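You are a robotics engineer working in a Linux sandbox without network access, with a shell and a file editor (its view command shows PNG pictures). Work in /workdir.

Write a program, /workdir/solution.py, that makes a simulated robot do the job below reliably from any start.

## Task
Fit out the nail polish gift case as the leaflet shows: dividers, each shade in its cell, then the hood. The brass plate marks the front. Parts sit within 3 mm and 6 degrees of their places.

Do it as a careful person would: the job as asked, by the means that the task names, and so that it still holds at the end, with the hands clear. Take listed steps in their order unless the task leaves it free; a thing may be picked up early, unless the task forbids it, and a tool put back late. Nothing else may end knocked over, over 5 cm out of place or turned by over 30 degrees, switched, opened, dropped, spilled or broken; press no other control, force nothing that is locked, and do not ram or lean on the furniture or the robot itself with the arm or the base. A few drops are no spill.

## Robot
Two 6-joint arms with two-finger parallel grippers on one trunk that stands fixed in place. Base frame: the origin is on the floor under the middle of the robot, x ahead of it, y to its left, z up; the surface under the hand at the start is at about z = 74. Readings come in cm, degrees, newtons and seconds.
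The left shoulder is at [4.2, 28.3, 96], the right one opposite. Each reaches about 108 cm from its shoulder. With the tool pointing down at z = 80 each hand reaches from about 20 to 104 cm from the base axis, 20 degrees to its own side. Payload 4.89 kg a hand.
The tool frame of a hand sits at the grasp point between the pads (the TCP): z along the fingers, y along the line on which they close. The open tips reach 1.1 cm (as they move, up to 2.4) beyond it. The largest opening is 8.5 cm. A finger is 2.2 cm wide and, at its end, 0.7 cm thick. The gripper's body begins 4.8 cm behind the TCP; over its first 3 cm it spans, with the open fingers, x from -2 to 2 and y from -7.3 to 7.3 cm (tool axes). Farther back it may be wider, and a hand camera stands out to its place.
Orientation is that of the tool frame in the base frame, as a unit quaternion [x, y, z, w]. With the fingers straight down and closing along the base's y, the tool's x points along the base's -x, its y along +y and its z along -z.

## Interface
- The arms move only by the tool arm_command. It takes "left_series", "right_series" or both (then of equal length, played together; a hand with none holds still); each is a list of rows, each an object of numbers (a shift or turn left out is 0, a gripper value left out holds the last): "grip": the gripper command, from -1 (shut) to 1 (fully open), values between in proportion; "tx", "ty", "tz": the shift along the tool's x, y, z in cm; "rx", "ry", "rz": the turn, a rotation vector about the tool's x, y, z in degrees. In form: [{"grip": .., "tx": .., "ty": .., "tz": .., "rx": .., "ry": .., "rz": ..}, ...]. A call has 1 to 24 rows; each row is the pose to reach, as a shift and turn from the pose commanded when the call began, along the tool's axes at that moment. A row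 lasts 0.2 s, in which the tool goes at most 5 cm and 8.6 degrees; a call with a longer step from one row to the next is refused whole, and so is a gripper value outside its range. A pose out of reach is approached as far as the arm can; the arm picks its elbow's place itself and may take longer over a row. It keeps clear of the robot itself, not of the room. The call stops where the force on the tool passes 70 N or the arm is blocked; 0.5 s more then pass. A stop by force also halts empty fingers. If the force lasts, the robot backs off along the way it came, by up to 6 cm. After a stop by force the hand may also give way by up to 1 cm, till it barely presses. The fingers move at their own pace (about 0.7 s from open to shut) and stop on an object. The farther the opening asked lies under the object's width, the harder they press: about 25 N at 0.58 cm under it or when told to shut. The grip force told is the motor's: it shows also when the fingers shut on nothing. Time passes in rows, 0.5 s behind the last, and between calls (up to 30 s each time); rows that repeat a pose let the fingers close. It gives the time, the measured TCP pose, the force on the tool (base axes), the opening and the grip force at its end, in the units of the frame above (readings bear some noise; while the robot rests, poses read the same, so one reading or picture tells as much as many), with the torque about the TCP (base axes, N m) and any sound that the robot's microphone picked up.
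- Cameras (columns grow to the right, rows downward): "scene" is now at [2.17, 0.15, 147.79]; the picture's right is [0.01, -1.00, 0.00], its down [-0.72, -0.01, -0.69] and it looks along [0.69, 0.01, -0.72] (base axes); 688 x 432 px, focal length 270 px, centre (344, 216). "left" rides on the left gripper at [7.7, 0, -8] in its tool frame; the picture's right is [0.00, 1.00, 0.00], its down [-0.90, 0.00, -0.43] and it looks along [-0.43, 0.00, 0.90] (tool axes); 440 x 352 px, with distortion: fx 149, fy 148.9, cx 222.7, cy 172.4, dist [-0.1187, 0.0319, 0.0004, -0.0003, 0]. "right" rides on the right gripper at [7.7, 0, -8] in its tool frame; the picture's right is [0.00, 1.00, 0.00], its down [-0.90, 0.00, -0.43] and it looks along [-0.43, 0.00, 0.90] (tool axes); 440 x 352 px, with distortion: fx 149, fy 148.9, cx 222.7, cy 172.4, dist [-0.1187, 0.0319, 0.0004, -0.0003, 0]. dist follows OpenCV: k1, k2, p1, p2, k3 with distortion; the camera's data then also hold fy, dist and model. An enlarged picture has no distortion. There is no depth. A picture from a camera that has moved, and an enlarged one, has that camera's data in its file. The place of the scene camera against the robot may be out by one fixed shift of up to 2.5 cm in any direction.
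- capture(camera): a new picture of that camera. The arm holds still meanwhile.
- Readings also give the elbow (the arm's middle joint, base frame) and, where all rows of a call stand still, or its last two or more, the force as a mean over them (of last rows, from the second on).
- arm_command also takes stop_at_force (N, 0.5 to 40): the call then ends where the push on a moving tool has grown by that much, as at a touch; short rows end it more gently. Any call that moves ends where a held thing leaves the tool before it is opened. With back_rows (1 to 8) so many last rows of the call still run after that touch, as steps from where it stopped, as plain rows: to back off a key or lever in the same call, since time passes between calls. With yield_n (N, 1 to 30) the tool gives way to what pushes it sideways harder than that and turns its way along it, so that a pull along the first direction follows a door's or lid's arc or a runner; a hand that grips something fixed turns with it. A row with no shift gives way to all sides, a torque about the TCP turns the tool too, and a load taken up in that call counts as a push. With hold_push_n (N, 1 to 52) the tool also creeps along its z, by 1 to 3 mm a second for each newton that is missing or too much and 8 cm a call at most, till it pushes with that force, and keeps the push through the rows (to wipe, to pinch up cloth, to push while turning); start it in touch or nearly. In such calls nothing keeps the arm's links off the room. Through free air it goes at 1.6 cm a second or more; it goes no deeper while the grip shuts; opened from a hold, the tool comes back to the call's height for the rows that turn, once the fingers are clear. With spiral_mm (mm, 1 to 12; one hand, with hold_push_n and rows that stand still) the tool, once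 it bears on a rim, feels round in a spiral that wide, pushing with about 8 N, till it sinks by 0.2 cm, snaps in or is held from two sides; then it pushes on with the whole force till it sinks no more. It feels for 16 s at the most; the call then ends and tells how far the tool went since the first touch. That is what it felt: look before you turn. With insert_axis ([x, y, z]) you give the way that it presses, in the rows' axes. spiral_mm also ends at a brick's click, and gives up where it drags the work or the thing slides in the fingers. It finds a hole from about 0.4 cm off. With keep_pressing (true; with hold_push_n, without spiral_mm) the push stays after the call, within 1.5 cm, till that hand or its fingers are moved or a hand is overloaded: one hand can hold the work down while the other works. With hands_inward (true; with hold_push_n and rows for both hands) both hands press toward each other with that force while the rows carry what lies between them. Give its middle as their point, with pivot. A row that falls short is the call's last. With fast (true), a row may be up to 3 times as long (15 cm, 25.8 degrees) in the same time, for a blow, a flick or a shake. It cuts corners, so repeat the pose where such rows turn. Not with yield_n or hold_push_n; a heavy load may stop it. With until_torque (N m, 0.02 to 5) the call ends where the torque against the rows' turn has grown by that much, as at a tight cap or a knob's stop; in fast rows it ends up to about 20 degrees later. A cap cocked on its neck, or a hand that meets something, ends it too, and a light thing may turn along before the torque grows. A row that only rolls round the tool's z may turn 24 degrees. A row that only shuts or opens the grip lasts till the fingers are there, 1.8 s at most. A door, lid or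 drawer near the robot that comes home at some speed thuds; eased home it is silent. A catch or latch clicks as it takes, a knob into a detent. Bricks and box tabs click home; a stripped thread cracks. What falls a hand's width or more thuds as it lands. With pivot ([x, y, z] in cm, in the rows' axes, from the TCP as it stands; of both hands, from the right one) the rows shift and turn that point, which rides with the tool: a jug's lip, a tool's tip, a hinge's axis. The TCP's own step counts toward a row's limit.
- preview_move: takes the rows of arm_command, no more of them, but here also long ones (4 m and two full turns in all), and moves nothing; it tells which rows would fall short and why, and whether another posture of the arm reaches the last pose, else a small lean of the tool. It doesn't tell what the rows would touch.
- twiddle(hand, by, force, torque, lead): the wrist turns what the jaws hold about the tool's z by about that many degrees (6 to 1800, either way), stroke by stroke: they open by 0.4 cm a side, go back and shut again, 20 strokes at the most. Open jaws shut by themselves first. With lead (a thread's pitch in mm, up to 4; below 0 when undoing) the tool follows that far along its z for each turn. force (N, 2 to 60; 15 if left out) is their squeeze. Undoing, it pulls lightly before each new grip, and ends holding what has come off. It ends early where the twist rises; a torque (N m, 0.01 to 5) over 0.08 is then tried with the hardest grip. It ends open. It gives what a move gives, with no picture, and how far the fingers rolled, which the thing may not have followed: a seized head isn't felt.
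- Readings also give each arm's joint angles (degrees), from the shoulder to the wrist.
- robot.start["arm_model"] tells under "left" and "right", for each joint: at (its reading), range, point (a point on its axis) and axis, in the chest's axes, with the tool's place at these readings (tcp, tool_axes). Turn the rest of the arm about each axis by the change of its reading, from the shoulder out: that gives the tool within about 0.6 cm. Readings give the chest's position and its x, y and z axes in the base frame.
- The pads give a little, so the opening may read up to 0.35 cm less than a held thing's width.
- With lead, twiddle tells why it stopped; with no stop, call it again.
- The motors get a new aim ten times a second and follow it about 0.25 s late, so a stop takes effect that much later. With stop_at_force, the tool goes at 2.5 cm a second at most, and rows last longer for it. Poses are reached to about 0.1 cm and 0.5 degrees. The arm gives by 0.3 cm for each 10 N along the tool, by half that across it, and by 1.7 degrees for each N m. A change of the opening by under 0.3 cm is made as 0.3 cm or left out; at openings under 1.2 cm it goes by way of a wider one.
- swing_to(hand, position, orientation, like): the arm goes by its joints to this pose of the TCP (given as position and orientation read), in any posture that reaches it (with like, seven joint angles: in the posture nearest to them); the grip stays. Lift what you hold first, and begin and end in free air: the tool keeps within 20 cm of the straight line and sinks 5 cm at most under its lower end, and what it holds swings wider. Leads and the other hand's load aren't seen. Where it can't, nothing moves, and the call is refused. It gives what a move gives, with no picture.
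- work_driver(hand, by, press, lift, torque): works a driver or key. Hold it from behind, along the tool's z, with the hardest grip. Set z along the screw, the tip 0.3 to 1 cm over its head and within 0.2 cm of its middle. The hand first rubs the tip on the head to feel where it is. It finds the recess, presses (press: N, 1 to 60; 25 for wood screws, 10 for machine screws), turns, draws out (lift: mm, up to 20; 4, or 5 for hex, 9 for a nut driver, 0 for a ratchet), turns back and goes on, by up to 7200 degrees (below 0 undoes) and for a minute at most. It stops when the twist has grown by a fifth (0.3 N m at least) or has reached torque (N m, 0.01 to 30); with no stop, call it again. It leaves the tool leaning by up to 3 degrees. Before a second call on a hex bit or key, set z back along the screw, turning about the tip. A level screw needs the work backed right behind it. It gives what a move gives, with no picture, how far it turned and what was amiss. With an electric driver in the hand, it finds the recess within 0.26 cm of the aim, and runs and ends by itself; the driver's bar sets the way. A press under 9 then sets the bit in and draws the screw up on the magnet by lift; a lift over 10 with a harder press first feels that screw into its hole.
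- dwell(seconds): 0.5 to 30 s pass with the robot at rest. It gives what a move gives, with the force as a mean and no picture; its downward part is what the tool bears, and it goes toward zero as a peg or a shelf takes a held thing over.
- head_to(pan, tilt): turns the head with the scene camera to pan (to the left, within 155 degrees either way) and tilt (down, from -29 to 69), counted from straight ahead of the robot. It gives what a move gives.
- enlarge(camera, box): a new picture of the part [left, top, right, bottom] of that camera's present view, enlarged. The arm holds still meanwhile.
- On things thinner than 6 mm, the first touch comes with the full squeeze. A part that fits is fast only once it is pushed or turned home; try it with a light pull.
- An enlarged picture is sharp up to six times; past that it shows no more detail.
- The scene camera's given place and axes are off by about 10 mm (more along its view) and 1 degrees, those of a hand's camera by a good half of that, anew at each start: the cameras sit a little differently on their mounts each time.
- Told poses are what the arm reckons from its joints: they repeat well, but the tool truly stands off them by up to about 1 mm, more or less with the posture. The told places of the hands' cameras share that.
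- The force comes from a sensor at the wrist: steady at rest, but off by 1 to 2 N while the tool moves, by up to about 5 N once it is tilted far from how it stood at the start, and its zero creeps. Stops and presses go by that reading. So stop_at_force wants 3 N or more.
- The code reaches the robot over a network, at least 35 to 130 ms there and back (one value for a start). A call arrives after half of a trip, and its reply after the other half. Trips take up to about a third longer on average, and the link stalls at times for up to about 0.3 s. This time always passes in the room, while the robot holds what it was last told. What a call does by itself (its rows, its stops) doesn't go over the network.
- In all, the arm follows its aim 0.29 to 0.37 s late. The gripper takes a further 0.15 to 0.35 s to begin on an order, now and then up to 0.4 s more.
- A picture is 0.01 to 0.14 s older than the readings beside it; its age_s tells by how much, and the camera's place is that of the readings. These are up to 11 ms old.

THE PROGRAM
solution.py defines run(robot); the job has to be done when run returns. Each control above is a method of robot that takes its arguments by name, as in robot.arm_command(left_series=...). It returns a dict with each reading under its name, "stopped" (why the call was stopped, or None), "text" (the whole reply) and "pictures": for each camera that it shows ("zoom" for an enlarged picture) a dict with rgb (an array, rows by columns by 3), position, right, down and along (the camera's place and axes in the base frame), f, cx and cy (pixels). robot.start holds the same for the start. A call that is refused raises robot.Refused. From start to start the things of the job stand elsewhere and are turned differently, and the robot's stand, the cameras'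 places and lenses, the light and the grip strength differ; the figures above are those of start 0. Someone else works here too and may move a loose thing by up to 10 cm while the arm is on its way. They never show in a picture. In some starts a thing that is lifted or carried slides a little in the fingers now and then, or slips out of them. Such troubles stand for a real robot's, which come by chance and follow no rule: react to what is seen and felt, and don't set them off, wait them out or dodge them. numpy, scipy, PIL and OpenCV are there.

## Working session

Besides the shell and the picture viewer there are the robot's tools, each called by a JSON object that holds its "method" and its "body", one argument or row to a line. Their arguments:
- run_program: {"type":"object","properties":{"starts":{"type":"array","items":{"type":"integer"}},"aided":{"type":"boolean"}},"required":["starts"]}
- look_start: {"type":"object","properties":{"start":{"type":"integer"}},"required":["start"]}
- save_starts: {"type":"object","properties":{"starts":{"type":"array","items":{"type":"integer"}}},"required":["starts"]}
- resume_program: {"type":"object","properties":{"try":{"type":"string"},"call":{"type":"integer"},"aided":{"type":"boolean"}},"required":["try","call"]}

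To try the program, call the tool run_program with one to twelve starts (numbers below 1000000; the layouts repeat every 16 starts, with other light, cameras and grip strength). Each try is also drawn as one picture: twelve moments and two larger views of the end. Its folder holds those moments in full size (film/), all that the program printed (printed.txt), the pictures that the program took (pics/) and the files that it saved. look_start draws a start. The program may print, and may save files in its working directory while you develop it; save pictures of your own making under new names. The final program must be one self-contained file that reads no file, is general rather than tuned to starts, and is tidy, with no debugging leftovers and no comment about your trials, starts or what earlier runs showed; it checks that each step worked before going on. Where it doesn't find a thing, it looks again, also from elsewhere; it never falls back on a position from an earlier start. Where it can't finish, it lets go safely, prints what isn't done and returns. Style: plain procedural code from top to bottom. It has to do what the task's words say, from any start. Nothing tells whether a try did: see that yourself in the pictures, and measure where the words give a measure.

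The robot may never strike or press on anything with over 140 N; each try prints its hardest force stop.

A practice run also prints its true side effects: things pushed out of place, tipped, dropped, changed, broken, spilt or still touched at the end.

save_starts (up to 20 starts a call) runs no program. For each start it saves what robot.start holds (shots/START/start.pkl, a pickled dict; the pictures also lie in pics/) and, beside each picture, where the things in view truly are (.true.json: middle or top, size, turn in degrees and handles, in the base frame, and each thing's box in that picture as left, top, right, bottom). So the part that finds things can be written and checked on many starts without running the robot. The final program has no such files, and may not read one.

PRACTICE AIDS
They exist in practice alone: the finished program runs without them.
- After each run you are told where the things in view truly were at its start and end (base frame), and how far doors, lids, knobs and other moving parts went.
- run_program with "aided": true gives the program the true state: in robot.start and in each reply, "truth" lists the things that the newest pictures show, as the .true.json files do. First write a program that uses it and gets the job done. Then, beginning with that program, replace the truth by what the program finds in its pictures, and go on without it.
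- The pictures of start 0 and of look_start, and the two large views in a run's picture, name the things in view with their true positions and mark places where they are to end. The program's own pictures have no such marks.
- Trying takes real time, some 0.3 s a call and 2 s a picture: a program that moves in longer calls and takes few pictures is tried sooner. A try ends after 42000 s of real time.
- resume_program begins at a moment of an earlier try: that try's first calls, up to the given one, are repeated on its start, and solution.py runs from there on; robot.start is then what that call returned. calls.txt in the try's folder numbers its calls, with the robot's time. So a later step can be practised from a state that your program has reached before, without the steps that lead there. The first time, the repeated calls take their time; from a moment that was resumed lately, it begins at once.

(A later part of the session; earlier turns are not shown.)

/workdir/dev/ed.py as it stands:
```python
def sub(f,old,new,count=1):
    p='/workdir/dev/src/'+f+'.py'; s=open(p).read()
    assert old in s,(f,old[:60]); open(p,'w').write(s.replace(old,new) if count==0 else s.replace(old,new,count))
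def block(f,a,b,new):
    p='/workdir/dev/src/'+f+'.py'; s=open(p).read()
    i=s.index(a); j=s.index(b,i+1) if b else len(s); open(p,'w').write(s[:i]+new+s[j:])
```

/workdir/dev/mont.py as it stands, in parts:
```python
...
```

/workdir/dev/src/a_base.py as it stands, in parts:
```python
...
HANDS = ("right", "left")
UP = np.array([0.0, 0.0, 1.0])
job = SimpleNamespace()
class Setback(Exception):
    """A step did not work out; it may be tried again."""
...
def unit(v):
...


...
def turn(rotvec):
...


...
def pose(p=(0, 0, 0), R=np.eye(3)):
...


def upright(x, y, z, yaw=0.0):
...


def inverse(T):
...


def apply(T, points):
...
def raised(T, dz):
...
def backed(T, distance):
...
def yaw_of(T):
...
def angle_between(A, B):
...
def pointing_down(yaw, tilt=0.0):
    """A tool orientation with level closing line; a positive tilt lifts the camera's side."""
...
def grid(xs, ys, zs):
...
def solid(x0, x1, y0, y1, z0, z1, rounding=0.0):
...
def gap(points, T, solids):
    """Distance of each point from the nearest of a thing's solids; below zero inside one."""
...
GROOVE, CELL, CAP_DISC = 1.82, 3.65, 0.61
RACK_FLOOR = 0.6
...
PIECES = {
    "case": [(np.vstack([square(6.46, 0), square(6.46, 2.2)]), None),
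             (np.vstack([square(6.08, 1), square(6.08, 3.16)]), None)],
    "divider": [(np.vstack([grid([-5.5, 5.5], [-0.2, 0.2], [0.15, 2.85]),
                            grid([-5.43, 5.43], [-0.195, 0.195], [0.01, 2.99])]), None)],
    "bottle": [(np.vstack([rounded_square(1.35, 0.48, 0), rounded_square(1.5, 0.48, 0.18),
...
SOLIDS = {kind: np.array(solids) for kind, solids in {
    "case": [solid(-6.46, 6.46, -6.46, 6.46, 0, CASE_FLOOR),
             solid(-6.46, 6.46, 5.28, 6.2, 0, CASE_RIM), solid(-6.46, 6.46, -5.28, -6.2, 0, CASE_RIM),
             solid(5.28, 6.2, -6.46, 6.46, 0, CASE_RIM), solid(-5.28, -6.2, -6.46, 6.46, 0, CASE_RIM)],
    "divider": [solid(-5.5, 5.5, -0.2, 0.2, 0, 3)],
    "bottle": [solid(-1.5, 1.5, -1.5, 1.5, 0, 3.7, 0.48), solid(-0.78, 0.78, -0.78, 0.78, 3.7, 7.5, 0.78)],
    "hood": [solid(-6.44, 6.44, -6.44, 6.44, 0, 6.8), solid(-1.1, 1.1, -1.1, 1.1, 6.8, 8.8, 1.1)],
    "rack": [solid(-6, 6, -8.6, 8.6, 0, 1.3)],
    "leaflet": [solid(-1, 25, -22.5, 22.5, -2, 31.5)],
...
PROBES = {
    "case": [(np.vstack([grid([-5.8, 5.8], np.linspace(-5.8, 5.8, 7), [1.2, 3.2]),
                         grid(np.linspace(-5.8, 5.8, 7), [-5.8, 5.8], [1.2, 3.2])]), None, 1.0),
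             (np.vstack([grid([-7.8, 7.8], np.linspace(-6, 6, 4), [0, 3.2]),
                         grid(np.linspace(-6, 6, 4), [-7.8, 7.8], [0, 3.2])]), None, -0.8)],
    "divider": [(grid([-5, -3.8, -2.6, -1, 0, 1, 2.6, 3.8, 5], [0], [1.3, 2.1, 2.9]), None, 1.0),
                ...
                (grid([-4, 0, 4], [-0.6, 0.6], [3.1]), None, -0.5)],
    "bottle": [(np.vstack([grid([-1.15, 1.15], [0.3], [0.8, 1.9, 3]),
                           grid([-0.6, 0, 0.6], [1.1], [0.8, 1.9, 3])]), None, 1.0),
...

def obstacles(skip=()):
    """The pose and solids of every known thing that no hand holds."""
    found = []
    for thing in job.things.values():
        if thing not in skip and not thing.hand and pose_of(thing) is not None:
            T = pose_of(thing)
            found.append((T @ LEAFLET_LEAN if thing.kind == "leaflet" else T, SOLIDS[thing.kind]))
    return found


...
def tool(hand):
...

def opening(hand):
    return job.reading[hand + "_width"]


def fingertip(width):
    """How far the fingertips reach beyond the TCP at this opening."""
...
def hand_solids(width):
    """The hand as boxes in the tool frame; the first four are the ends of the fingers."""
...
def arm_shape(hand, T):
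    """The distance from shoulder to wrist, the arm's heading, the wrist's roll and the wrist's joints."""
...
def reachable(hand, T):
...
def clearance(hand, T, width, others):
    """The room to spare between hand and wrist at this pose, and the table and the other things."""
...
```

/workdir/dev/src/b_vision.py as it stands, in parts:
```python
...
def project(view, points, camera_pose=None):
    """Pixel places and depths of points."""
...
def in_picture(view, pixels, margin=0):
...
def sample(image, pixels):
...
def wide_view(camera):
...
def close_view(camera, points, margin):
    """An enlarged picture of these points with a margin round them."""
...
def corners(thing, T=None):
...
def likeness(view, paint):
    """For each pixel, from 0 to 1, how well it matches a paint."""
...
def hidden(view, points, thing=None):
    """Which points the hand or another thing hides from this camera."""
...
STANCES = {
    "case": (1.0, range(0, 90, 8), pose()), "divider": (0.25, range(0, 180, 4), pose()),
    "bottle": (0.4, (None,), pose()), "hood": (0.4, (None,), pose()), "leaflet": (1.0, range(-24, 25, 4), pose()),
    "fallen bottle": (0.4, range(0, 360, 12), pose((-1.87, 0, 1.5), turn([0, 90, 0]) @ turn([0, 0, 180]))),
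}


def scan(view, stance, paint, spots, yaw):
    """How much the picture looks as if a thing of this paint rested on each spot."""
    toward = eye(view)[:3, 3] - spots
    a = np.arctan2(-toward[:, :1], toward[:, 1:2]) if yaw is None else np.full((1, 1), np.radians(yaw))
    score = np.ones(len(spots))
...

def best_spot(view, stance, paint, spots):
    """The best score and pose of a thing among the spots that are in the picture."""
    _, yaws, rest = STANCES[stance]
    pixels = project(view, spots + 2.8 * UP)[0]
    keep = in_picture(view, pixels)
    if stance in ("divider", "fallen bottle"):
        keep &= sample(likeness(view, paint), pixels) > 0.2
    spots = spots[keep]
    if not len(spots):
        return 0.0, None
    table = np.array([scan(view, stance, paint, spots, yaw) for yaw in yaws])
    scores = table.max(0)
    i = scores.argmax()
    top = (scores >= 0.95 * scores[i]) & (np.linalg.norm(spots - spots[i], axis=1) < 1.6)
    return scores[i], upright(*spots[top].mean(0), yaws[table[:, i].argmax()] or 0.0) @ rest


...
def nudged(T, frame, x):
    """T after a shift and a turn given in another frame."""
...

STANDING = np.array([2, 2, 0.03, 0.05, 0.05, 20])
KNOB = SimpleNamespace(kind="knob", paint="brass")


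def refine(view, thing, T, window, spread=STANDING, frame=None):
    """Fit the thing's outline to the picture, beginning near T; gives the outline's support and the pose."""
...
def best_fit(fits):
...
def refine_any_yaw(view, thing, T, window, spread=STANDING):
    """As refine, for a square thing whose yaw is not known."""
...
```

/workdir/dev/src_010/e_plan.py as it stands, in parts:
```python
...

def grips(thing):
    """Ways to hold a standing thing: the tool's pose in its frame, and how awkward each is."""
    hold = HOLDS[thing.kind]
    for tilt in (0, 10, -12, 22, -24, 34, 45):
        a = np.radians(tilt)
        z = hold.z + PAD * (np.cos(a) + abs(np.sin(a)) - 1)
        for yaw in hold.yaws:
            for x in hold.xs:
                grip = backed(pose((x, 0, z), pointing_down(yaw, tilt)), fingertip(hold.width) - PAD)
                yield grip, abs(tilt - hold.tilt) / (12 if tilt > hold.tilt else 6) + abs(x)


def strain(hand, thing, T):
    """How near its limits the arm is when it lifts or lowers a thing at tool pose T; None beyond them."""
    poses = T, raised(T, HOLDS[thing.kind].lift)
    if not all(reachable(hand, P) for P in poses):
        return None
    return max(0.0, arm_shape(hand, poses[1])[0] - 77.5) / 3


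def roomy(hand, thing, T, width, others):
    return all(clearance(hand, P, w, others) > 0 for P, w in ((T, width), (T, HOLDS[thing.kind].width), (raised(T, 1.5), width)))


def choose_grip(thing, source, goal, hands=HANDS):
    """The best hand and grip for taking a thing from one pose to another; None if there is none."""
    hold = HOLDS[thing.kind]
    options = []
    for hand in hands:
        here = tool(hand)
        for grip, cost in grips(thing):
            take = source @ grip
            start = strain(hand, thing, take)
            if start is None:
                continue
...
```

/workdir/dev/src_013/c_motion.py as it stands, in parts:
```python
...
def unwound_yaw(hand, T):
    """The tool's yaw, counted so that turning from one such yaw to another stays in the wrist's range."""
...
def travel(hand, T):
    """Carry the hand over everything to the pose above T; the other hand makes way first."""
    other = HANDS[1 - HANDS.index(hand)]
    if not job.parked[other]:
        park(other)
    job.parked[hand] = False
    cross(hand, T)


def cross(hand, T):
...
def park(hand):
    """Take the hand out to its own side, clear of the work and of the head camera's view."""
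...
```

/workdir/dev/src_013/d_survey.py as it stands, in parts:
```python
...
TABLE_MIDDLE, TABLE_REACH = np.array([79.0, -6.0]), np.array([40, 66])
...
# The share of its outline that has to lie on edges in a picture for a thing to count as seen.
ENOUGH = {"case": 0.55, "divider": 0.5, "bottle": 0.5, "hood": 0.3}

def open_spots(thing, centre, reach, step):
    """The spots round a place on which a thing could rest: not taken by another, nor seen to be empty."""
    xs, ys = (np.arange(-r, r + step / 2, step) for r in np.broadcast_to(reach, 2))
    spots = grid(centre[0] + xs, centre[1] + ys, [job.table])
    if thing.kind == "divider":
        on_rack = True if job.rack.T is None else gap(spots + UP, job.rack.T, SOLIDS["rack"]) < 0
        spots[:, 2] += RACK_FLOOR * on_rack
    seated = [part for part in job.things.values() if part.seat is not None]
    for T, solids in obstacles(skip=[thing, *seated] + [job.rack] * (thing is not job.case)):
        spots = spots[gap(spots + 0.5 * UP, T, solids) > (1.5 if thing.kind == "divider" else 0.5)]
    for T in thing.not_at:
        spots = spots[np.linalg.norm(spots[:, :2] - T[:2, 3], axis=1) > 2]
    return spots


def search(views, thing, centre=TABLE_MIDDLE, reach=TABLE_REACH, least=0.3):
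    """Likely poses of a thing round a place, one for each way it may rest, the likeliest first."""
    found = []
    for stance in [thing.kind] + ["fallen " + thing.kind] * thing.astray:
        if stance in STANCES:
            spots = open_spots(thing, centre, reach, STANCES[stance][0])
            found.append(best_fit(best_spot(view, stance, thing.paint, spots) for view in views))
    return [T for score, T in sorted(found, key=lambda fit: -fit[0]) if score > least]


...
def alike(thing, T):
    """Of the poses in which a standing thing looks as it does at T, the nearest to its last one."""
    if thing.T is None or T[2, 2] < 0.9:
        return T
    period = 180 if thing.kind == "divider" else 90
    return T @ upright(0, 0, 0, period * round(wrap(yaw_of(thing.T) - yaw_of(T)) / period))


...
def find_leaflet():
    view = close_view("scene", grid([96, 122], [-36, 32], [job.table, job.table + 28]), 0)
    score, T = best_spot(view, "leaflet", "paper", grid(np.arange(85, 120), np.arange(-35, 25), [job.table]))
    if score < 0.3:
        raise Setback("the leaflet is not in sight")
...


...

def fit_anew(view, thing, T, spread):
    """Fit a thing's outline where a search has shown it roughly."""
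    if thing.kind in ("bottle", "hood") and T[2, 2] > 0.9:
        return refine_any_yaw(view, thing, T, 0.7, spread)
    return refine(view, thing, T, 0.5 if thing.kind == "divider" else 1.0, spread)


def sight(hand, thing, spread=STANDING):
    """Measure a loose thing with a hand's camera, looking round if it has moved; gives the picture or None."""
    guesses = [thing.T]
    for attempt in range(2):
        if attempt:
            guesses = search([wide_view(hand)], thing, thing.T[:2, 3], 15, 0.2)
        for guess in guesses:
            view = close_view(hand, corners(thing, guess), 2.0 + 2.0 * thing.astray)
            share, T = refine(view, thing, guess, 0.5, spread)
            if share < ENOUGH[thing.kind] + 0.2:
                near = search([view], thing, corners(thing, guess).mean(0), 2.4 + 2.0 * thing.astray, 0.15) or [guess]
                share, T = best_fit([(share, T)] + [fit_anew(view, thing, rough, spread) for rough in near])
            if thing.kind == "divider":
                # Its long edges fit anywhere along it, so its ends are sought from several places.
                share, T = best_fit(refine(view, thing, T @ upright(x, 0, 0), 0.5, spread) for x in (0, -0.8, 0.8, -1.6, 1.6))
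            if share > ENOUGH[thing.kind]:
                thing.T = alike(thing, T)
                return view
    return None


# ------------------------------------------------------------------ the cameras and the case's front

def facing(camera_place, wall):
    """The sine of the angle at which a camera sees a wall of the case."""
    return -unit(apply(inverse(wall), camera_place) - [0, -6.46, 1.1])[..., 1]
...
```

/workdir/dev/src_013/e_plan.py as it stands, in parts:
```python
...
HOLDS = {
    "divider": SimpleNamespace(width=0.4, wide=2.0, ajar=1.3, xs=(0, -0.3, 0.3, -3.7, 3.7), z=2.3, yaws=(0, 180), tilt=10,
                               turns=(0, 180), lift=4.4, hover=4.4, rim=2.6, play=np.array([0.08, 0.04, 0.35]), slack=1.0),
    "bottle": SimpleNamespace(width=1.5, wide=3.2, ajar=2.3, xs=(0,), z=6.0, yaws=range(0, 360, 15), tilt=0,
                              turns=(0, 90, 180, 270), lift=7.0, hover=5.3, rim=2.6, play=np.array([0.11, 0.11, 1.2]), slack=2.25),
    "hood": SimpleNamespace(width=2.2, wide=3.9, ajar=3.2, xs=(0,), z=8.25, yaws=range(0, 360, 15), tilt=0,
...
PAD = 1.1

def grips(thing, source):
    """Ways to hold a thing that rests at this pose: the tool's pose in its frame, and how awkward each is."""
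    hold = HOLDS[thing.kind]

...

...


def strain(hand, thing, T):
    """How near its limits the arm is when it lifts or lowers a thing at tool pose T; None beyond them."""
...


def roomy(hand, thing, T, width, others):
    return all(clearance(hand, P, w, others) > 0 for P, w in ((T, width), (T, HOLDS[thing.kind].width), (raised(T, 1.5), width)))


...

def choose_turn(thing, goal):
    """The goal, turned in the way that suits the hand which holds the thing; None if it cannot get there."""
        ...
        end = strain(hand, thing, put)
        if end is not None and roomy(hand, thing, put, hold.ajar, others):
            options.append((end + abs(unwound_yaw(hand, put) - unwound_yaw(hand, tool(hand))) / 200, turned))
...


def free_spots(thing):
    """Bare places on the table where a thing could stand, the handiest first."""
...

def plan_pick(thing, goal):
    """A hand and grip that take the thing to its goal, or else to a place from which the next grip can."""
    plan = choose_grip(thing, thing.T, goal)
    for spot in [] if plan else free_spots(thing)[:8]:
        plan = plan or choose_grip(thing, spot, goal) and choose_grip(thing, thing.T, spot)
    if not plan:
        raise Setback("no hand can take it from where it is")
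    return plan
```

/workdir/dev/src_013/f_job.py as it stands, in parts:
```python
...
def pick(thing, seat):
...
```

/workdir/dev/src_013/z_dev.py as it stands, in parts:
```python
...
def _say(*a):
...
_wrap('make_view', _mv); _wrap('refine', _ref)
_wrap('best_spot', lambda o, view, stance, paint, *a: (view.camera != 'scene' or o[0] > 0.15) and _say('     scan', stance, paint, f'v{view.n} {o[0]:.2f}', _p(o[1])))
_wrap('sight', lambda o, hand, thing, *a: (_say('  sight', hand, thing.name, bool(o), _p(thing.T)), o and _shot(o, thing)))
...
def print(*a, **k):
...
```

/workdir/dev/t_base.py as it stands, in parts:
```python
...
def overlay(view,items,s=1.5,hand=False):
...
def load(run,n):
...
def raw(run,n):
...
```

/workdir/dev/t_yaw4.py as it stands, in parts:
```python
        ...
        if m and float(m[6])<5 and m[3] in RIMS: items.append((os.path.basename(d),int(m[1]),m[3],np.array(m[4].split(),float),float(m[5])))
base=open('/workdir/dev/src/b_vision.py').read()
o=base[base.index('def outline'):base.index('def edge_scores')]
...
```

```bash
cd /workdir/dev
cat > t.py <<'E'
from t_base import *
ims=[]
for run,n in (('013_start19',66),('013_start19',70),('013_start19',71),('013_start28',187),('013_start28',192),('012_start18',216)):
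    try: ims.append(cv2.resize(raw(run,n),(560,420)))
    except Exception as e: print(run,n,e)
while len(ims)<6: ims.append(ims[0]*0)
cv2.imwrite('a.png',np.vstack([np.hstack(ims[:3]),np.hstack(ims[3:])]))
E
OMP_NUM_THREADS=1 python3 t.py; ls ../runs/013_start28/view_01[89]* ../runs/013_start28/view_020* ../runs/012_start18/view_021* | xargs -n1 basename | tr '\n' ' '; grep -n "TRUE moved" ../runs/013_start28/dev.txt | tail -3; grep -n "TRUE moved" ../runs/012_start18/dev.txt | cut -c1-120 | sed -n 5,14p
```

```text
view_0211.pkl view_0212.pkl view_0213.pkl view_0216.pkl view_0218.pkl view_0185.pkl view_0186.pkl view_0187.pkl view_0191.pkl view_0192.pkl view_0193.pkl view_0196.pkl view_0197.pkl view_0198.pkl view_0201.pkl view_0202.pkl view_0203.pkl view_0206.pkl view_0207.pkl view_0208.pkl 250:[152 t262]    TRUE moved cream divider [ 70.2 -13.9  76.1] -132.0 0 from [ 67.5 -11.5  76.1]
273:[173 t298]    TRUE moved yellow polish bottle [ 74.  -12.5  78.3] -132.0 0 from [ 96.9 -18.5  77.7]
293:[185 t322]    TRUE moved orange polish bottle [81.6  7.3 75.9] -168.0 90 from [80.2 13.8 77.7]
207:[117 t208]    TRUE moved cream divider [76.  -1.9 76.1] 8.0 0 from [ 87.5 -17.   76.1]
244:[137 t246]    TRUE moved cream divider [75.4  1.6 76.1] -172.0 0 from [76.  -1.9 76.1]
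267:[159 t283]    TRUE moved yellow polish bottle [71.7  2.9 78.3] -82.0 0 from [ 68.5 -21.3  77.7]
298:[180 t325]    TRUE moved orange polish bottle [72.1 -0.7 78.3] 8.0 0 from [85.9 19.1 77.7]
327:[200 t360]    TRUE moved red polish bottle [72.5 -4.2 78.3] 8.0 0 from [74.8 14.2 77.7]
340:[211 t377]    TRUE moved green polish bottle [59.9 22.2 75.5] 33.0 90 from [61.9 16.1 77.7]
364:[234 t421]    TRUE moved green polish bottle [75.3  3.5 78.3] -173.0 0 from [59.9 22.2 75.5]
390:[254 t457]    TRUE moved white polish bottle [75.6 -0.2 78.3] -82.0 0 from [89.9  9.3 77.7]
413:[274 t490]    TRUE moved pink polish bottle [76.2 -3.8 78.3] 98.0 0 from [90.3 -1.5 77.7]
442:[295 t527]    TRUE moved teal polish bottle [78.8  3.9 78.3] 98.0 0 from [94.5 25.2 77.7]
```

View /workdir/dev/a.png

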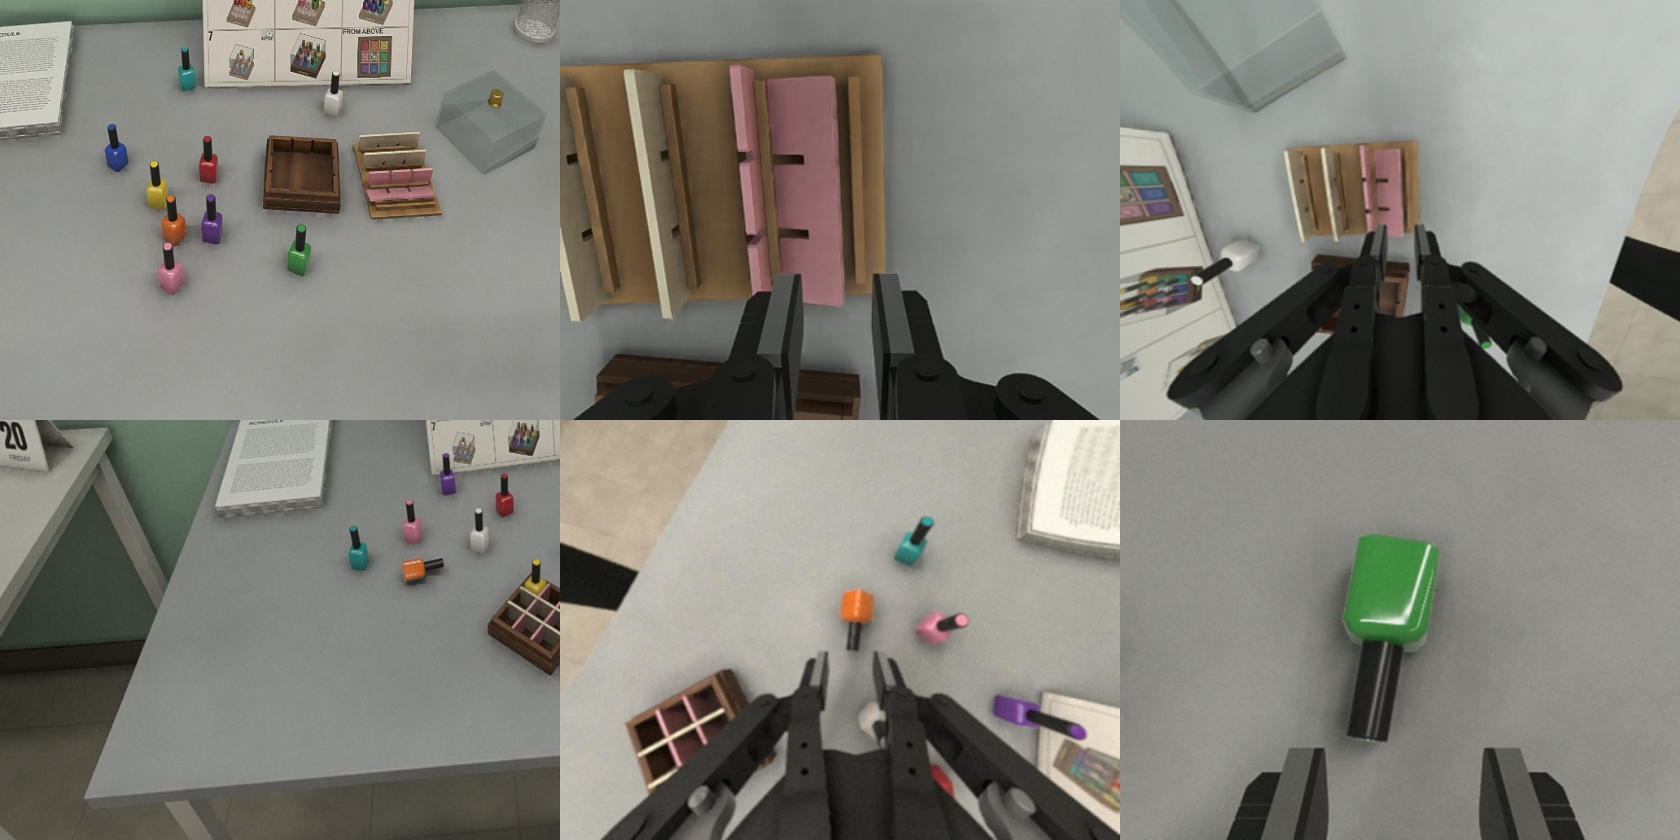

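```bash
cd /workdir/runs && grep -h "  closed" 01[23]_start*/dev.txt | awk '{print $4}' | sort -n | awk '{c[sprintf("%.2f",$1)]++} END{for(k in c) print k, c[k]}' | sort -n | tr '\n' ';'; cd ../dev; cat > t.py <<'E'
from t_base import *
for run,n in (('013_start19',65),('013_start28',185),('012_start18',211)):
    load(run,n); print([ (h,opening(h)) for h in HANDS], job.rack.T[:3,3], yaw_of(job.rack.T))
import json
print([ (t['name'],t['centre'],t['yaw']) for t in pickle.load(open('/workdir/runs/013_start19/state_0070_v.pkl','rb'))['truth']])
E
OMP_NUM_THREADS=1 python3 t.py
```

```text
0.38 8;0.39 4;0.40 36;0.41 16;0.42 4;1.47 2;1.51 55;1.52 56;1.53 9;1.54 18;2.15 1;2.16 5;2.18 2;2.20 5;2.21 3;[('right', 0.0), ('left', 8.51)] [ 76.49 -31.99  74.04] 88.0
[('right', 2.28), ('left', 0.0)] [ 86.69 -32.2   74.05] 88.0
[('right', 2.28), ('left', 0.0)] [ 81.39 -17.1   74.03] 88.0
[('gift case', [77.5, -15.5, 75.6], 172.0), ('pink divider', [72.3, -31.5, 75.3], -90.0), ('pink divider', [74.5, -32.0, 76.1], -90.0), ('cream divider', [78.5, -32.0, 76.1], -90.0), ('cream divider', [82.5, -32.0, 76.1], -90.0), ('red polish bottle', [79.3, 0.8, 77.7], -103.0), ('orange polish bottle', [67.9, 6.7, 77.7], 50.0), ('yellow polish bottle', [74.7, 9.5, 77.7], 167.0), ('pink polish bottle', [59.8, 7.0, 77.7], 144.0), ('white polish bottle', [93.3, -23.8, 77.7], -118.0), ('green polish bottle', [61.4, -12.8, 77.7], 150.0), ('purple polish bottle', [67.6, 0.5, 77.7], -17.0), ('blue polish bottle', [83.2, 17.2, 77.7], -129.0), ('teal polish bottle', [102.1, 4.6, 77.7], -72.0), ('clear hood', [84.6, -51.1, 78.4], -66.0), ('leaflet', [109.5, -20.4, 87.3], -93.0)]
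```

```bash
cd /workdir/dev && cp -r src src_014 && cat > e.py <<'E'
from ed import *
# ---- base
sub('a_base', '''    "rack": [solid(-6, 6, -8.6, 8.6, 0, 1.3)],''', '''    "rack": [solid(-6.2, 6.2, -8.8, 8.8, 0, RACK_FLOOR), solid(-5, 5, -6.9, 6.9, 0, 1.3)],''')
sub('a_base', '''    "bottle": [(np.vstack([grid([-1.15, 1.15], [0.3]''', '''    "fallen divider": [(grid([-5, -3.5, -0.8, 0.8, 3.5, 5], [-1, 0, 1], [0.4]), None, 1.0),
                       (grid([-6.4, 6.4], [-1, 1], [0.4]), None, -0.6),
                       (grid([-4, 0, 4], [-2.3, 2.3], [0.4]), None, -0.4)],
    "bottle": [(np.vstack([grid([-1.15, 1.15], [0.3]''')
sub('a_base', '''def obstacles(skip=()):''', '''def fallen(T):
    return T[2, 2] < 0.9


def middle_of(thing):
    return SOLIDS[thing.kind][0, :3]


def obstacles(skip=()):''')
sub('a_base', '''def opening(hand):''', '''def other(hand):
    return HANDS[1 - HANDS.index(hand)]


def opening(hand):''')
sub('c_motion', '''    other = HANDS[1 - HANDS.index(hand)]
    if not job.parked[other]:
        park(other)
''', '''    if not job.parked[other(hand)]:
        park(other(hand))
''')
# ---- vision
sub('b_vision', '''    "fallen bottle": (0.4, range(0, 360, 12), pose((-1.87, 0, 1.5), turn([0, 90, 0]) @ turn([0, 0, 180]))),
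}
''', '''    "fallen bottle": (0.4, range(0, 360, 12), pose((-1.87, 0, 1.5), turn([0, 90, 0]) @ turn([0, 0, 180]))),
    "fallen divider": (0.35, range(0, 180, 5), pose((0, -1.5, 0.2), turn([-90, 0, 0]))),
}

# A fallen part may also rest on a rounded edge or on the rack's ribs: its rise, and its roll about its length.
ROLLS = {"bottle": [(0, (0, 0, 0)), (0.42, (0, 0, 45))],
         "divider": [(0, (0, 0, 0)), (0.7, (0, 0, 0)), (0.5, (20, 0, 0)), (0.5, (-20, 0, 0))]}
''')
sub('b_vision', '''    pixels = project(view, spots + 2.8 * UP)[0]
    keep = in_picture(view, pixels)
    if stance in ("divider", "fallen bottle"):
''', '''    pixels = project(view, spots + PROBES[stance][0][0][:, 2].mean() * UP)[0]
    keep = in_picture(view, pixels)
    if len(yaws) > 20:
''')
sub('b_vision', '''STANDING = np.array([2, 2, 0.03, 0.05, 0.05, 20])
''', '''STANDING = np.array([2, 2, 0.03, 0.05, 0.05, 20])
LYING = np.array([2, 2, 0.15, 2.5, 2.5, 20])
''')
# ---- survey
sub('d_survey', '''"bottle": 0.5, "hood": 0.3}''', '''"bottle": 0.44, "hood": 0.38}''')
sub('d_survey', '''gap(spots + UP, job.rack.T, SOLIDS["rack"]) < 0''', '''gap(spots + 0.3 * UP, job.rack.T, SOLIDS["rack"]) < 0''')
sub('d_survey', '''    if thing.T is None or T[2, 2] < 0.9:''', '''    if thing.T is None or fallen(T):''')
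block('d_survey', 'def fit_anew', 'def sight', '''def fit_anew(view, thing, T, spread):
    """Fit a thing's outline where a search has shown it roughly."""
    if fallen(T):
        return best_fit(refine(view, thing, raised(nudged(T, T @ pose(middle_of(thing)), [0, 0, 0, *roll]), rise), 1.0, LYING)
                        for rise, roll in ROLLS[thing.kind])
    if thing.kind in ("bottle", "hood"):
        return refine_any_yaw(view, thing, T, 0.7, spread)
    return refine(view, thing, T, 0.5 if thing.kind == "divider" else 1.0, spread)


def by_its_slots(view, thing, T):
    """A fallen divider's pose, turned so that its slots are at its top if it is pink, at its foot if cream."""
    def colours(xs, zs):
        points = apply(T, grid(xs, [0.2 * np.sign(T[2, 1])], zs))
        return sample(view.rgb, project(view, points)[0]), ~hidden(view, points, thing)

    def contrast(zs):
        rgb, visible = colours(np.add.outer([-GROOVE, GROOVE], [-0.2, -0.1, 0, 0.1, 0.2]).ravel(), zs)
        plain = np.median(colours([-3, -1, 1, 3], zs)[0], axis=0)
        return np.sum(np.linalg.norm(rgb - plain, axis=1) * visible)

    slots_on_top = contrast([2, 2.3, 2.6]) > contrast([0.4, 0.7, 1])
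    return T if slots_on_top == (thing.paint == "rose") else T @ pose((0, 0, 3), turn([0, 180, 0]))


''')
block('d_survey', 'def sight', '# ------------------------------------------------------------------ the cameras', '''def sight(hand, thing, spread=STANDING):
    """Measure a loose thing with a hand's camera, looking round if it has moved; gives the picture or None."""
    def refit(T):
        return refine(view, thing, T, 0.5, LYING if fallen(T) else spread)

    guesses = [thing.T]
    for attempt in range(2):
        if attempt:
            guesses = search([wide_view(hand)], thing, thing.T[:2, 3], 15, 0.2)
        for guess in guesses:
            view = close_view(hand, corners(thing, guess), 2.0 + 2.0 * thing.astray)
            share, T = refit(guess)
            if share < ENOUGH[thing.kind] + 0.3 * thing.astray + 0.2:
                near = search([view], thing, corners(thing, guess).mean(0), 2.4 + 2.0 * thing.astray, 0.15) or [guess]
                share, T = best_fit([(share, T)] + [fit_anew(view, thing, rough, spread) for rough in near])
            if thing.kind == "divider":
                # Its long edges fit anywhere along it, so its ends are sought from several places.
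                share, T = best_fit(refit(T @ upright(x, 0, 0)) for x in (0, -0.8, 0.8, -1.6, 1.6))
            if share > ENOUGH[thing.kind]:
                thing.T = by_its_slots(view, thing, T) if thing.kind == "divider" and fallen(T) else alike(thing, T)
                return view
    return None


''')
E
python3 e.py && cat > t.py <<'E'
from t_base import *
import t_base
ims=[]
for run,heads,ns,name in (('013_start19',(65,66,67),(70,72,78),'back pink divider'),('013_start28',(185,186,187),(191,193,196),'orange polish'),('012_start18',(211,212,213),(216,218),'green polish')):
    views=[load(run,n) for n in heads]; th=job.things[name]
    t=time.time()
    for st in (th.kind,'fallen '+th.kind):
        sp=open_spots(th,TABLE_MIDDLE,TABLE_REACH,STANCES[st][0])
        s,T=best_fit(best_spot(v,st,th.paint,sp) for v in views); print(run,st,round(s,2),apply(T,middle_of(th)),round(yaw_of(T)))
    g=search(views,th)[0]; print('time',time.time()-t)
    for n in ns:
        v=load(run,n); th=job.things[name]; th.T=g; th.astray=True; th.not_at=[]
        vars(t_base)['close_view']=lambda *a: v; vars(t_base)['wide_view']=lambda *a: v
        t=time.time(); ok=sight(v.camera,th)
        print(n,bool(ok),round(refine(v,th,th.T,0.5,LYING)[0],2),apply(th.T,middle_of(th) if th.kind=='divider' else [0,0,3.73]),'up in thing',th.T[2,:3],'x',th.T[:3,0],'z',th.T[:3,2],round(time.time()-t,1))
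        ims.append(cv2.resize(overlay(v,[(th,th.T)]),(480,384)))
cv2.imwrite('a.png',np.vstack([np.hstack(ims[:4]),np.hstack(ims[4:8])]))
E
OMP_NUM_THREADS=1 python3 t.py
```

```text
013_start19 divider 0.72 [ 70.83 -30.88  76.14] 88
013_start19 fallen divider 0.99 [ 76.1  -32.8   74.84] 90
time 1.337207317352295
70 True 0.95 [ 72.25 -31.5   75.57] up in thing [ 0.03 -0.98 -0.22] x [-0.   -1.    0.03] z [ 0.98 -0.01 -0.22] 0.5
72 True 0.97 [ 72.25 -31.52  75.58] up in thing [ 0.03 -0.98 -0.22] x [-0.   -1.    0.03] z [ 0.98 -0.01 -0.22] 0.5
78 True 0.95 [ 72.28 -31.51  75.43] up in thing [-0.   -0.98 -0.2 ] x [ 0. -1. -0.] z [ 0.98  0.   -0.2 ] 0.4
013_start28 bottle 0.17 [81.9  9.1 75.9] 0
013_start28 fallen bottle 0.86 [80.19  9.22 75.55] 108
time 0.9134480953216553
191 True 0.55 [81.71  7.22 76.04] up in thing [ 0.7  -0.71  0.  ] x [-0.7  -0.14  0.7 ] z [ 0.2  -0.98  0.  ] 0.3
193 True 0.55 [81.71  7.2  76.11] up in thing [ 0.7  -0.71  0.01] x [-0.7  -0.14  0.7 ] z [ 0.2  -0.98  0.01] 0.2
196 False 0.0 [80.77  7.43 75.55] up in thing [1. 0. 0.] x [0. 0. 1.] z [ 0.31 -0.95  0.  ] 0.0
012_start18 bottle 0.2 [61.2  21.   75.88] 0
012_start18 fallen bottle 0.85 [60.61 20.39 75.53] -48
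time 0.8033308982849121
216 True 0.7 [59.81 22.23 75.67] up in thing [1.   0.01 0.01] x [ 0.   -0.02  1.  ] z [-0.55  0.84  0.01] 0.2
218 True 0.78 [59.87 22.18 75.35] up in thing [ 1.    0.   -0.05] x [-0.03  0.04  1.  ] z [-0.55  0.84 -0.05] 0.2
```

View /workdir/dev/a.png

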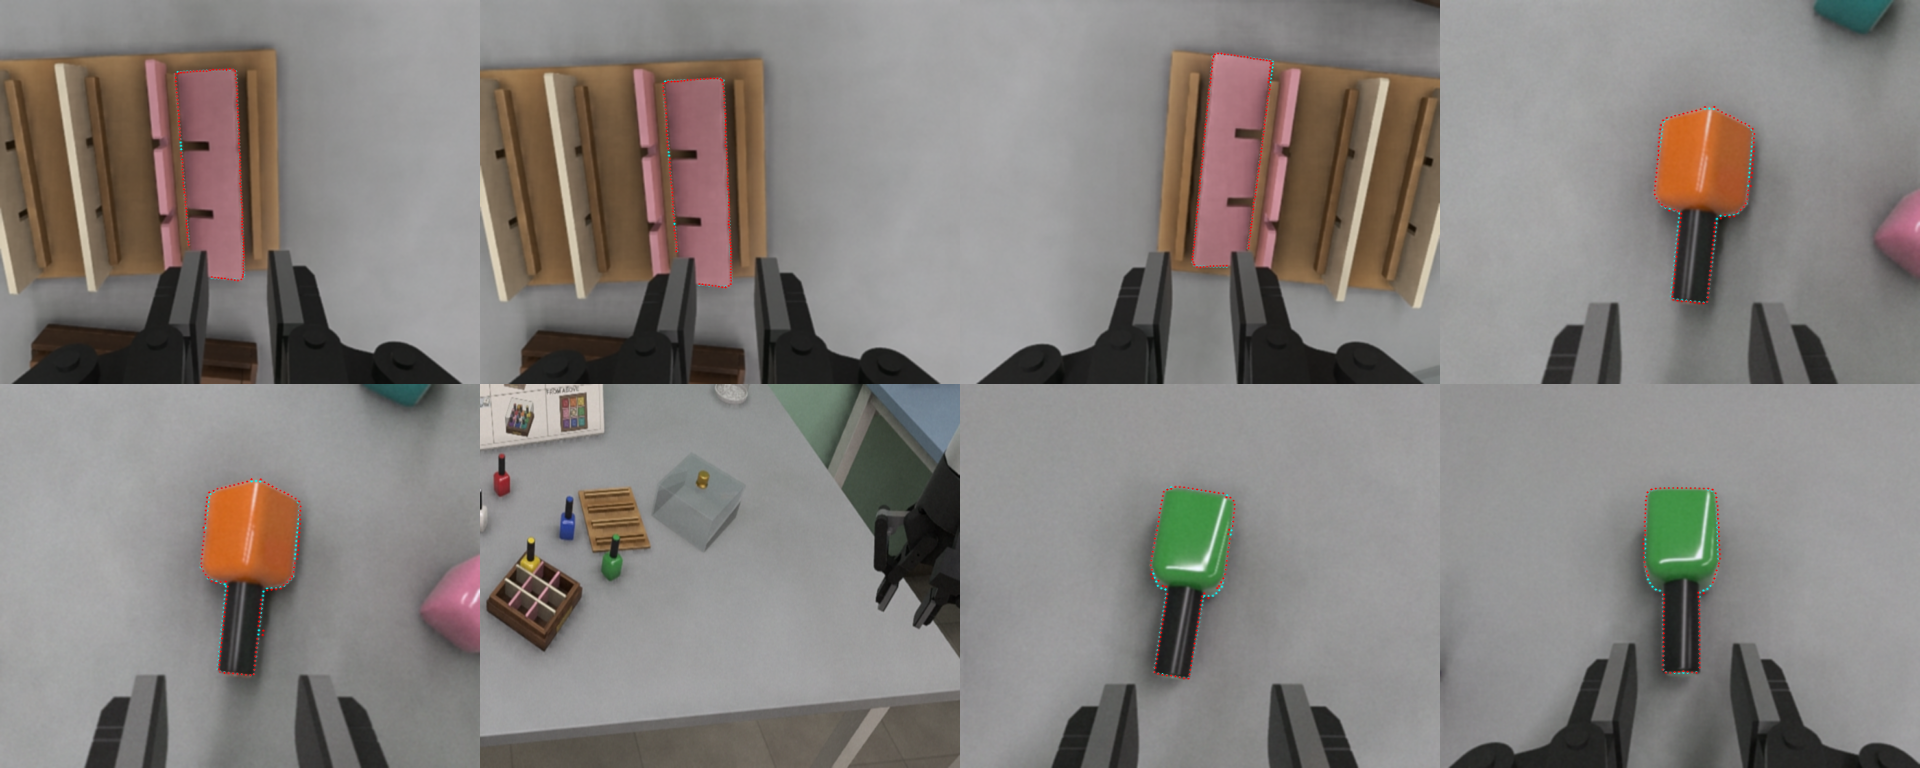

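```bash
cd /workdir/dev && cat > e.py <<'E'
from ed import *
block('b_vision', 'def best_spot', '    spots = spots[keep]', '''def best_spot(view, thing, stance, spots):
    """The best score and pose of a thing among the spots that are in the picture."""
    _, yaws, rest = STANCES[stance]
    middles = spots + PROBES[stance][0][0][:, 2].mean() * UP
    pixels = project(view, middles)[0]
    keep = in_picture(view, pixels)
    if len(yaws) > 20:
        keep &= sample(likeness(view, thing.paint), pixels) > 0.2
    if thing.kind == "divider" and keep.any():
        keep[keep] = ~hidden(view, middles[keep], thing)
''')
sub('b_vision', 'scan(view, stance, paint, spots, yaw) for yaw in yaws', 'scan(view, stance, thing.paint, spots, yaw) for yaw in yaws')
sub('d_survey', 'best_spot(view, stance, thing.paint, spots)', 'best_spot(view, thing, stance, spots)')
sub('d_survey', 'best_spot(view, "leaflet", "paper", grid', 'best_spot(view, job.leaflet, "leaflet", grid')
sub('d_survey', '''            if share > ENOUGH[thing.kind]:
                thing.T = by''', '''            if share > ENOUGH[thing.kind] - 0.1 * fallen(T):
                thing.T = by''')
sub('z_dev', "lambda o, view, stance, paint, *a: (view.camera != 'scene' or o[0] > 0.15) and _say('     scan', stance, paint,", "lambda o, view, thing, stance, *a: (view.camera != 'scene' or o[0] > 0.15) and _say('     scan', stance, thing.paint,")

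block('e_plan', 'def grips', 'def strain', '''def grips(thing):
    """Ways to hold a standing thing: the tool's pose in its frame, and how awkward each is."""
    hold = HOLDS[thing.kind]
    for tilt in (0, 10, -12, 22, -24, 34, 45):
        z = hold.z + PAD * (np.cos(np.radians(tilt)) + abs(np.sin(np.radians(tilt))) - 1)
        for yaw in hold.yaws:
            for x in hold.xs:
                yield (backed(pose((x, 0, z), pointing_down(yaw, tilt)), fingertip(hold.width) - PAD),
                       abs(tilt - hold.tilt) / (12 if tilt > hold.tilt else 6) + abs(x))


def side_grips(thing, source):
    """Ways to hold a fallen thing from above: the tool's pose, how awkward it is, and the width between the pads."""
    up, middle = source[2, :3], middle_of(thing)
    if thing.kind == "divider":
        down, across, shifts, tilts = np.array([0, -np.sign(up[1]), 0]), UP, (4.3, -4.3, 0), (0,)
    else:
        down, across, shifts, tilts = -unit(up * [1, 1, 0]), unit(np.cross(up, UP)), (0,), (0, 20, -20, 35, -35)
    shape = PIECES[thing.kind][0][0] - middle
    width, depth = np.ptp(shape @ across), np.max(shape @ down) - 0.2
    for tilt in tilts:
        reach = (depth - PAD * abs(np.sin(np.radians(tilt)))) / np.cos(np.radians(tilt))
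        for closing in (across, -across):
            R = np.c_[np.cross(closing, down), closing, down] @ turn([0, tilt, 0])
            for x in shifts:
                yield backed(pose(middle + [x, 0, 0], R), fingertip(width) - reach), abs(tilt) / 15 + (len(shifts) > 1 and not x), width


def sideways(grip):
    """Whether a grip is from the side, so that the thing cannot be stood up with it."""
    return grip[2, 2] > -0.65


''')
block('e_plan', 'def roomy', 'def choose_turn', '''def roomy(hand, T, widths, others):
    """Whether the hand has room at this pose, and just above it, with these openings."""
    return all(clearance(hand, P, width, others) > 0 for P in (T, raised(T, 1.5)) for width in widths)


def handiness(hand, thing, take):
    """The cost of taking a thing with this hand at this pose; None if it is out of reach."""
    effort = strain(hand, thing, take)
    if effort is None:
        return None
    failures = sum(plan.hand == hand and angle_between(plan.take, take) < 25 for plan in thing.failed)
    return effort + angle_between(tool(hand), take) / 120 + 0.6 * job.parked[hand] + failures


def takeable(thing, options):
    """Those of the plans that leave the hand room to take the thing, the best first."""
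    others = obstacles(skip=[thing])
    for plan in sorted(options, key=lambda option: option.cost):
        if (roomy(plan.hand, plan.take, (plan.wide, plan.width), others)
                and clearance(plan.hand, backed(plan.take, 3), plan.wide, others) > 0):
            yield plan


def choose_grip(thing, source, goal):
    """The best hand and grip for taking a standing thing from one pose to another; None if there is none."""
    hold = HOLDS[thing.kind]
    options = []
    for hand in HANDS:
        for grip, awkward in grips(thing):
            take = source @ grip
            start = handiness(hand, thing, take)
            for quarter in () if start is None else hold.turns:
                put = goal @ upright(0, 0, 0, quarter) @ grip
                end = strain(hand, thing, put)
                if end is not None:
                    cost = awkward + start + end + abs(unwound_yaw(hand, put) - unwound_yaw(hand, take)) / 200
                    options.append(SimpleNamespace(cost=cost, hand=hand, grip=grip, take=take, put=put,
                                                   width=hold.width, wide=hold.wide, push=0))
    others = obstacles(skip=[thing])
    return next((plan for plan in takeable(thing, options) if roomy(plan.hand, plan.put, (hold.ajar, hold.width), others)), None)


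def meeting(giver, thing, grip, wide):
    """Where a thing that is held from the side can pass to the other hand: its pose there and the new grip."""
    taker, hold = other(giver), HOLDS[thing.kind]
    level = [(new, cost) for new, cost in grips(thing) if new[2, 2] < -0.999 and (
        thing.kind == "divider" or abs(new[:3, 1] @ grip[:3, 1]) > 0.99)]
    for new, _ in sorted(level, key=lambda option: option[1]):
        # Both hands point down and toward each other, each from its own side.
        down, ahead = unit(grip[:3, 2] + new[:3, 2]), unit(grip[:3, 2] - new[:3, 2])
        for yaw in (0, 25, -25, 50, -50):
            R = turn((yaw + (90 if giver == "right" else -90)) * UP) @ np.array([ahead, np.cross(ahead, down), -down])
            T = pose(np.array([58, 0, job.table + 22]) - R @ middle_of(thing), R)
            giving = [(T @ grip, hand_solids(wide))]
            if (all(reachable(hand, backed(T @ g, back)) for hand, g in ((giver, grip), (taker, new)) for back in (0, 8))
                    and all(clearance(taker, backed(T @ new, back), hold.wide, giving) > 0.1 for back in (0, 2, 4))):
                return T, new
    return None


def choose_side_grip(thing, source):
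    """The best hand and grip for lifting a fallen thing and passing it on; None if there is none."""
    options = []
    for hand in HANDS:
        for grip, awkward, width in side_grips(thing, source):
            start = handiness(hand, thing, source @ grip)
            if start is not None:
                options.append(SimpleNamespace(cost=awkward + start, hand=hand, grip=grip, take=source @ grip,
                                               width=width, wide=width + 1.4, push=0))
    return next((plan for plan in takeable(thing, options) if meeting(plan.hand, thing, plan.grip, plan.wide)), None)


def choose_push(thing):
    """How shut fingers can push a fallen divider along its length till it can be gripped; None if they cannot."""
    others, options = obstacles(skip=[thing]), []
    for way in (1, -1):
        push = next((way * (shift + 0.4) for shift in (1, 2, 3, 4) if choose_side_grip(thing, thing.T @ upright(way * shift, 0, 0))), 0)
        for z in (0.5, 1.0, 1.5, 2.0, 2.5) * bool(push):
            tip = apply(thing.T, [-way * (5.5 + PAD + 0.7), 0, z])
            tip[2] = max(tip[2] - 0.1, job.table + 0.2)
            for yaw in (0, 180):
                take = backed(pose(tip, pointing_down(yaw_of(thing.T @ pose(R=turn([90, 0, 0]))) + yaw)), fingertip(0))
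                path = [pose(thing.T[:3, 0] * x) @ take for x in np.linspace(0, push + 0.7 * way, 4)]
                for hand in HANDS:
                    start = handiness(hand, thing, take)
                    if start is not None and all(clearance(hand, P, 0, others) > 0 for P in path):
                        options.append(SimpleNamespace(cost=start + abs(push) / 2 + abs(z - 1.5), hand=hand, take=take,
                                                       grip=inverse(thing.T) @ take, width=0, wide=0, push=push + 0.7 * way))
    return next(takeable(thing, options), None)


''')
sub('e_plan', 'roomy(hand, thing, put, hold.ajar, others)', 'roomy(hand, put, (hold.ajar, hold.width), others)')
block('e_plan', 'def plan_pick', None, '''def plan_pick(thing, goal):
    """A hand and grip that take the thing to its goal, or else to a place from which the next grip can."""
    if fallen(thing.T):
        plan = choose_side_grip(thing, thing.T) or thing.kind == "divider" and choose_push(thing)
    else:
        plan = choose_grip(thing, thing.T, goal)
        for spot in [] if plan else free_spots(thing)[:8]:
            plan = plan or choose_grip(thing, spot, goal) and choose_grip(thing, thing.T, spot)
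    if not plan:
        raise Setback("no hand can take it from where it is")
    return plan
''')
E
python3 e.py && cat > t.py <<'E'
from t_base import *
import t_base
def show(p,th):
    if not p: print('  none'); return
    print('  ',p.hand,'take',p.take[:3,3],'z',p.take[:3,2],'x',p.take[:3,0],'cost',round(p.cost,2),'w',round(p.width,2),'push',p.push)
    if not p.push:
        T,new=meeting(p.hand,th,p.grip,p.wide)
        for h,g in ((p.hand,p.grip),(other(p.hand),new)):
            P=T@g; s=arm_shape(h,P); print('      ',h,P[:3,3],'z',P[:3,2],'x',P[:3,0],'span',round(s[0]),'head',round(s[1]),'roll',round(s[2]))
for run,n,name,g in (('013_start19',70,'back pink divider',upright(72.3,-31.5,74.65,-90)@STANCES['fallen divider'][2]),('013_start28',191,'orange polish',upright(81.4,9,74.05,108)@STANCES['fallen bottle'][2]),('012_start18',216,'green polish',upright(60.6,20.4,74.05,-48)@STANCES['fallen bottle'][2])):
    v=load(run,n); th=job.things[name]; th.T=g; th.astray=True; th.not_at=[]; th.failed=[]
    vars(t_base)['close_view']=lambda *a: v; vars(t_base)['wide_view']=lambda *a: v
    ok=sight(v.camera,th); print(run,bool(ok),th.T[:3,3],th.T[2,:3])
    t=time.time()
    try: p=plan_pick(th,None)
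    except Setback: p=None
    show(p,th); print(round(time.time()-t,1))
    if p and p.push:
        th.T=th.T@upright(p.push-0.7*np.sign(p.push),0,0); show(plan_pick(th,None),th)
E
OMP_NUM_THREADS=1 python3 t.py
```

```text
013_start19 True [ 70.78 -31.49  75.9 ] [ 0.03 -0.98 -0.22]
   right take [ 72.23 -38.8   78.02] z [ 0.  0. -1.] x [-0.01 -1.    0.  ] cost 1.29 w 0 push -3.0999999999999996
0.2
   right take [ 72.77 -24.75  77.67] z [-0.22 -0.02 -0.98] x [-0.   -1.    0.03] cost 0.13 w 2.98 push 0
       right [54.8  -3.31 97.69] z [-0.3   0.64 -0.71] x [0.91 0.42 0.  ] span 54 head 10 roll -159
       left [60.73  2.9  97.52] z [ 0.3  -0.64 -0.71] x [-0.91 -0.42  0.  ] span 45 head -12 roll 47
013_start28 True [80.93 10.89 76.05] [ 0.71 -0.7  -0.02]
   left take [81.32  9.07 76.53] z [-0.    0.02 -1.  ] x [ 0.21 -0.98 -0.02] cost 1.12 w 3.84 push 0
       left [58.    0.37 96.42] z [ 0.   -0.71 -0.71] x [ 0.   -0.71  0.71] span 49 head -12 roll 106
       right [58.   -3.85 99.91] z [-0.    0.71 -0.71] x [0.   0.71 0.71] span 49 head 8 roll -102
0.0
012_start18 True [61.85 19.1  75.61] [1.   0.02 0.02]
   left take [60.85 20.64 76.65] z [-0.01  0.01 -1.  ] x [ 0.54 -0.84 -0.02] cost 0.31 w 3.03 push 0
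       left [58.    0.71 96.74] z [ 0.   -0.71 -0.71] x [-0.    0.71 -0.71] span 49 head -11 roll -74
       right [58.   -3.85 99.88] z [-0.    0.71 -0.71] x [-0.02 -0.71 -0.71] span 49 head 8 roll 78
0.0
```

```bash
cd /workdir/dev && diff -rq src src_014; grep -n "^def " src/e_plan.py src/f_job.py | cut -c1-110
```

```text
Files src/a_base.py and src_014/a_base.py differ
Files src/b_vision.py and src_014/b_vision.py differ
Files src/c_motion.py and src_014/c_motion.py differ
Files src/d_survey.py and src_014/d_survey.py differ
Files src/e_plan.py and src_014/e_plan.py differ
Files src/z_dev.py and src_014/z_dev.py differ
src/e_plan.py:22:def grips(thing):
src/e_plan.py:33:def side_grips(thing, source):
src/e_plan.py:50:def sideways(grip):
src/e_plan.py:55:def strain(hand, thing, T):
src/e_plan.py:63:def roomy(hand, T, widths, others):
src/e_plan.py:68:def handiness(hand, thing, take):
src/e_plan.py:77:def takeable(thing, options):
src/e_plan.py:86:def choose_grip(thing, source, goal):
src/e_plan.py:105:def meeting(giver, thing, grip, wide):
src/e_plan.py:123:def choose_side_grip(thing, source):
src/e_plan.py:135:def choose_push(thing):
src/e_plan.py:154:def choose_turn(thing, goal):
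src/e_plan.py:167:def free_spots(thing):
src/e_plan.py:176:def plan_pick(thing, goal):
src/f_job.py:9:def holding(thing):
src/f_job.py:13:def lose(thing):
src/f_job.py:17:def approach(thing, goal):
src/f_job.py:35:def case_in_place(hand):
src/f_job.py:44:def close_on(hand, thing):
src/f_job.py:60:def pick(thing, seat):
src/f_job.py:84:def let_go(thing):
src/f_job.py:91:def set_down(thing):
src/f_job.py:107:def shades_show(view):
src/f_job.py:115:def measure_divider(thing, view):
src/f_job.py:124:def measure_hood(view):
src/f_job.py:133:def check_below(thing):
src/f_job.py:151:def press_home(thing, seat):
src/f_job.py:165:def seen_in_seat(hand, thing):
src/f_job.py:172:def insert(thing, seat):
src/f_job.py:199:def steps():
src/f_job.py:212:def prepare(robot):
src/f_job.py:229:def fit_part(thing, seat):
src/f_job.py:245:def persist(what, tries, step, *arguments):
src/f_job.py:256:def run(robot):
```

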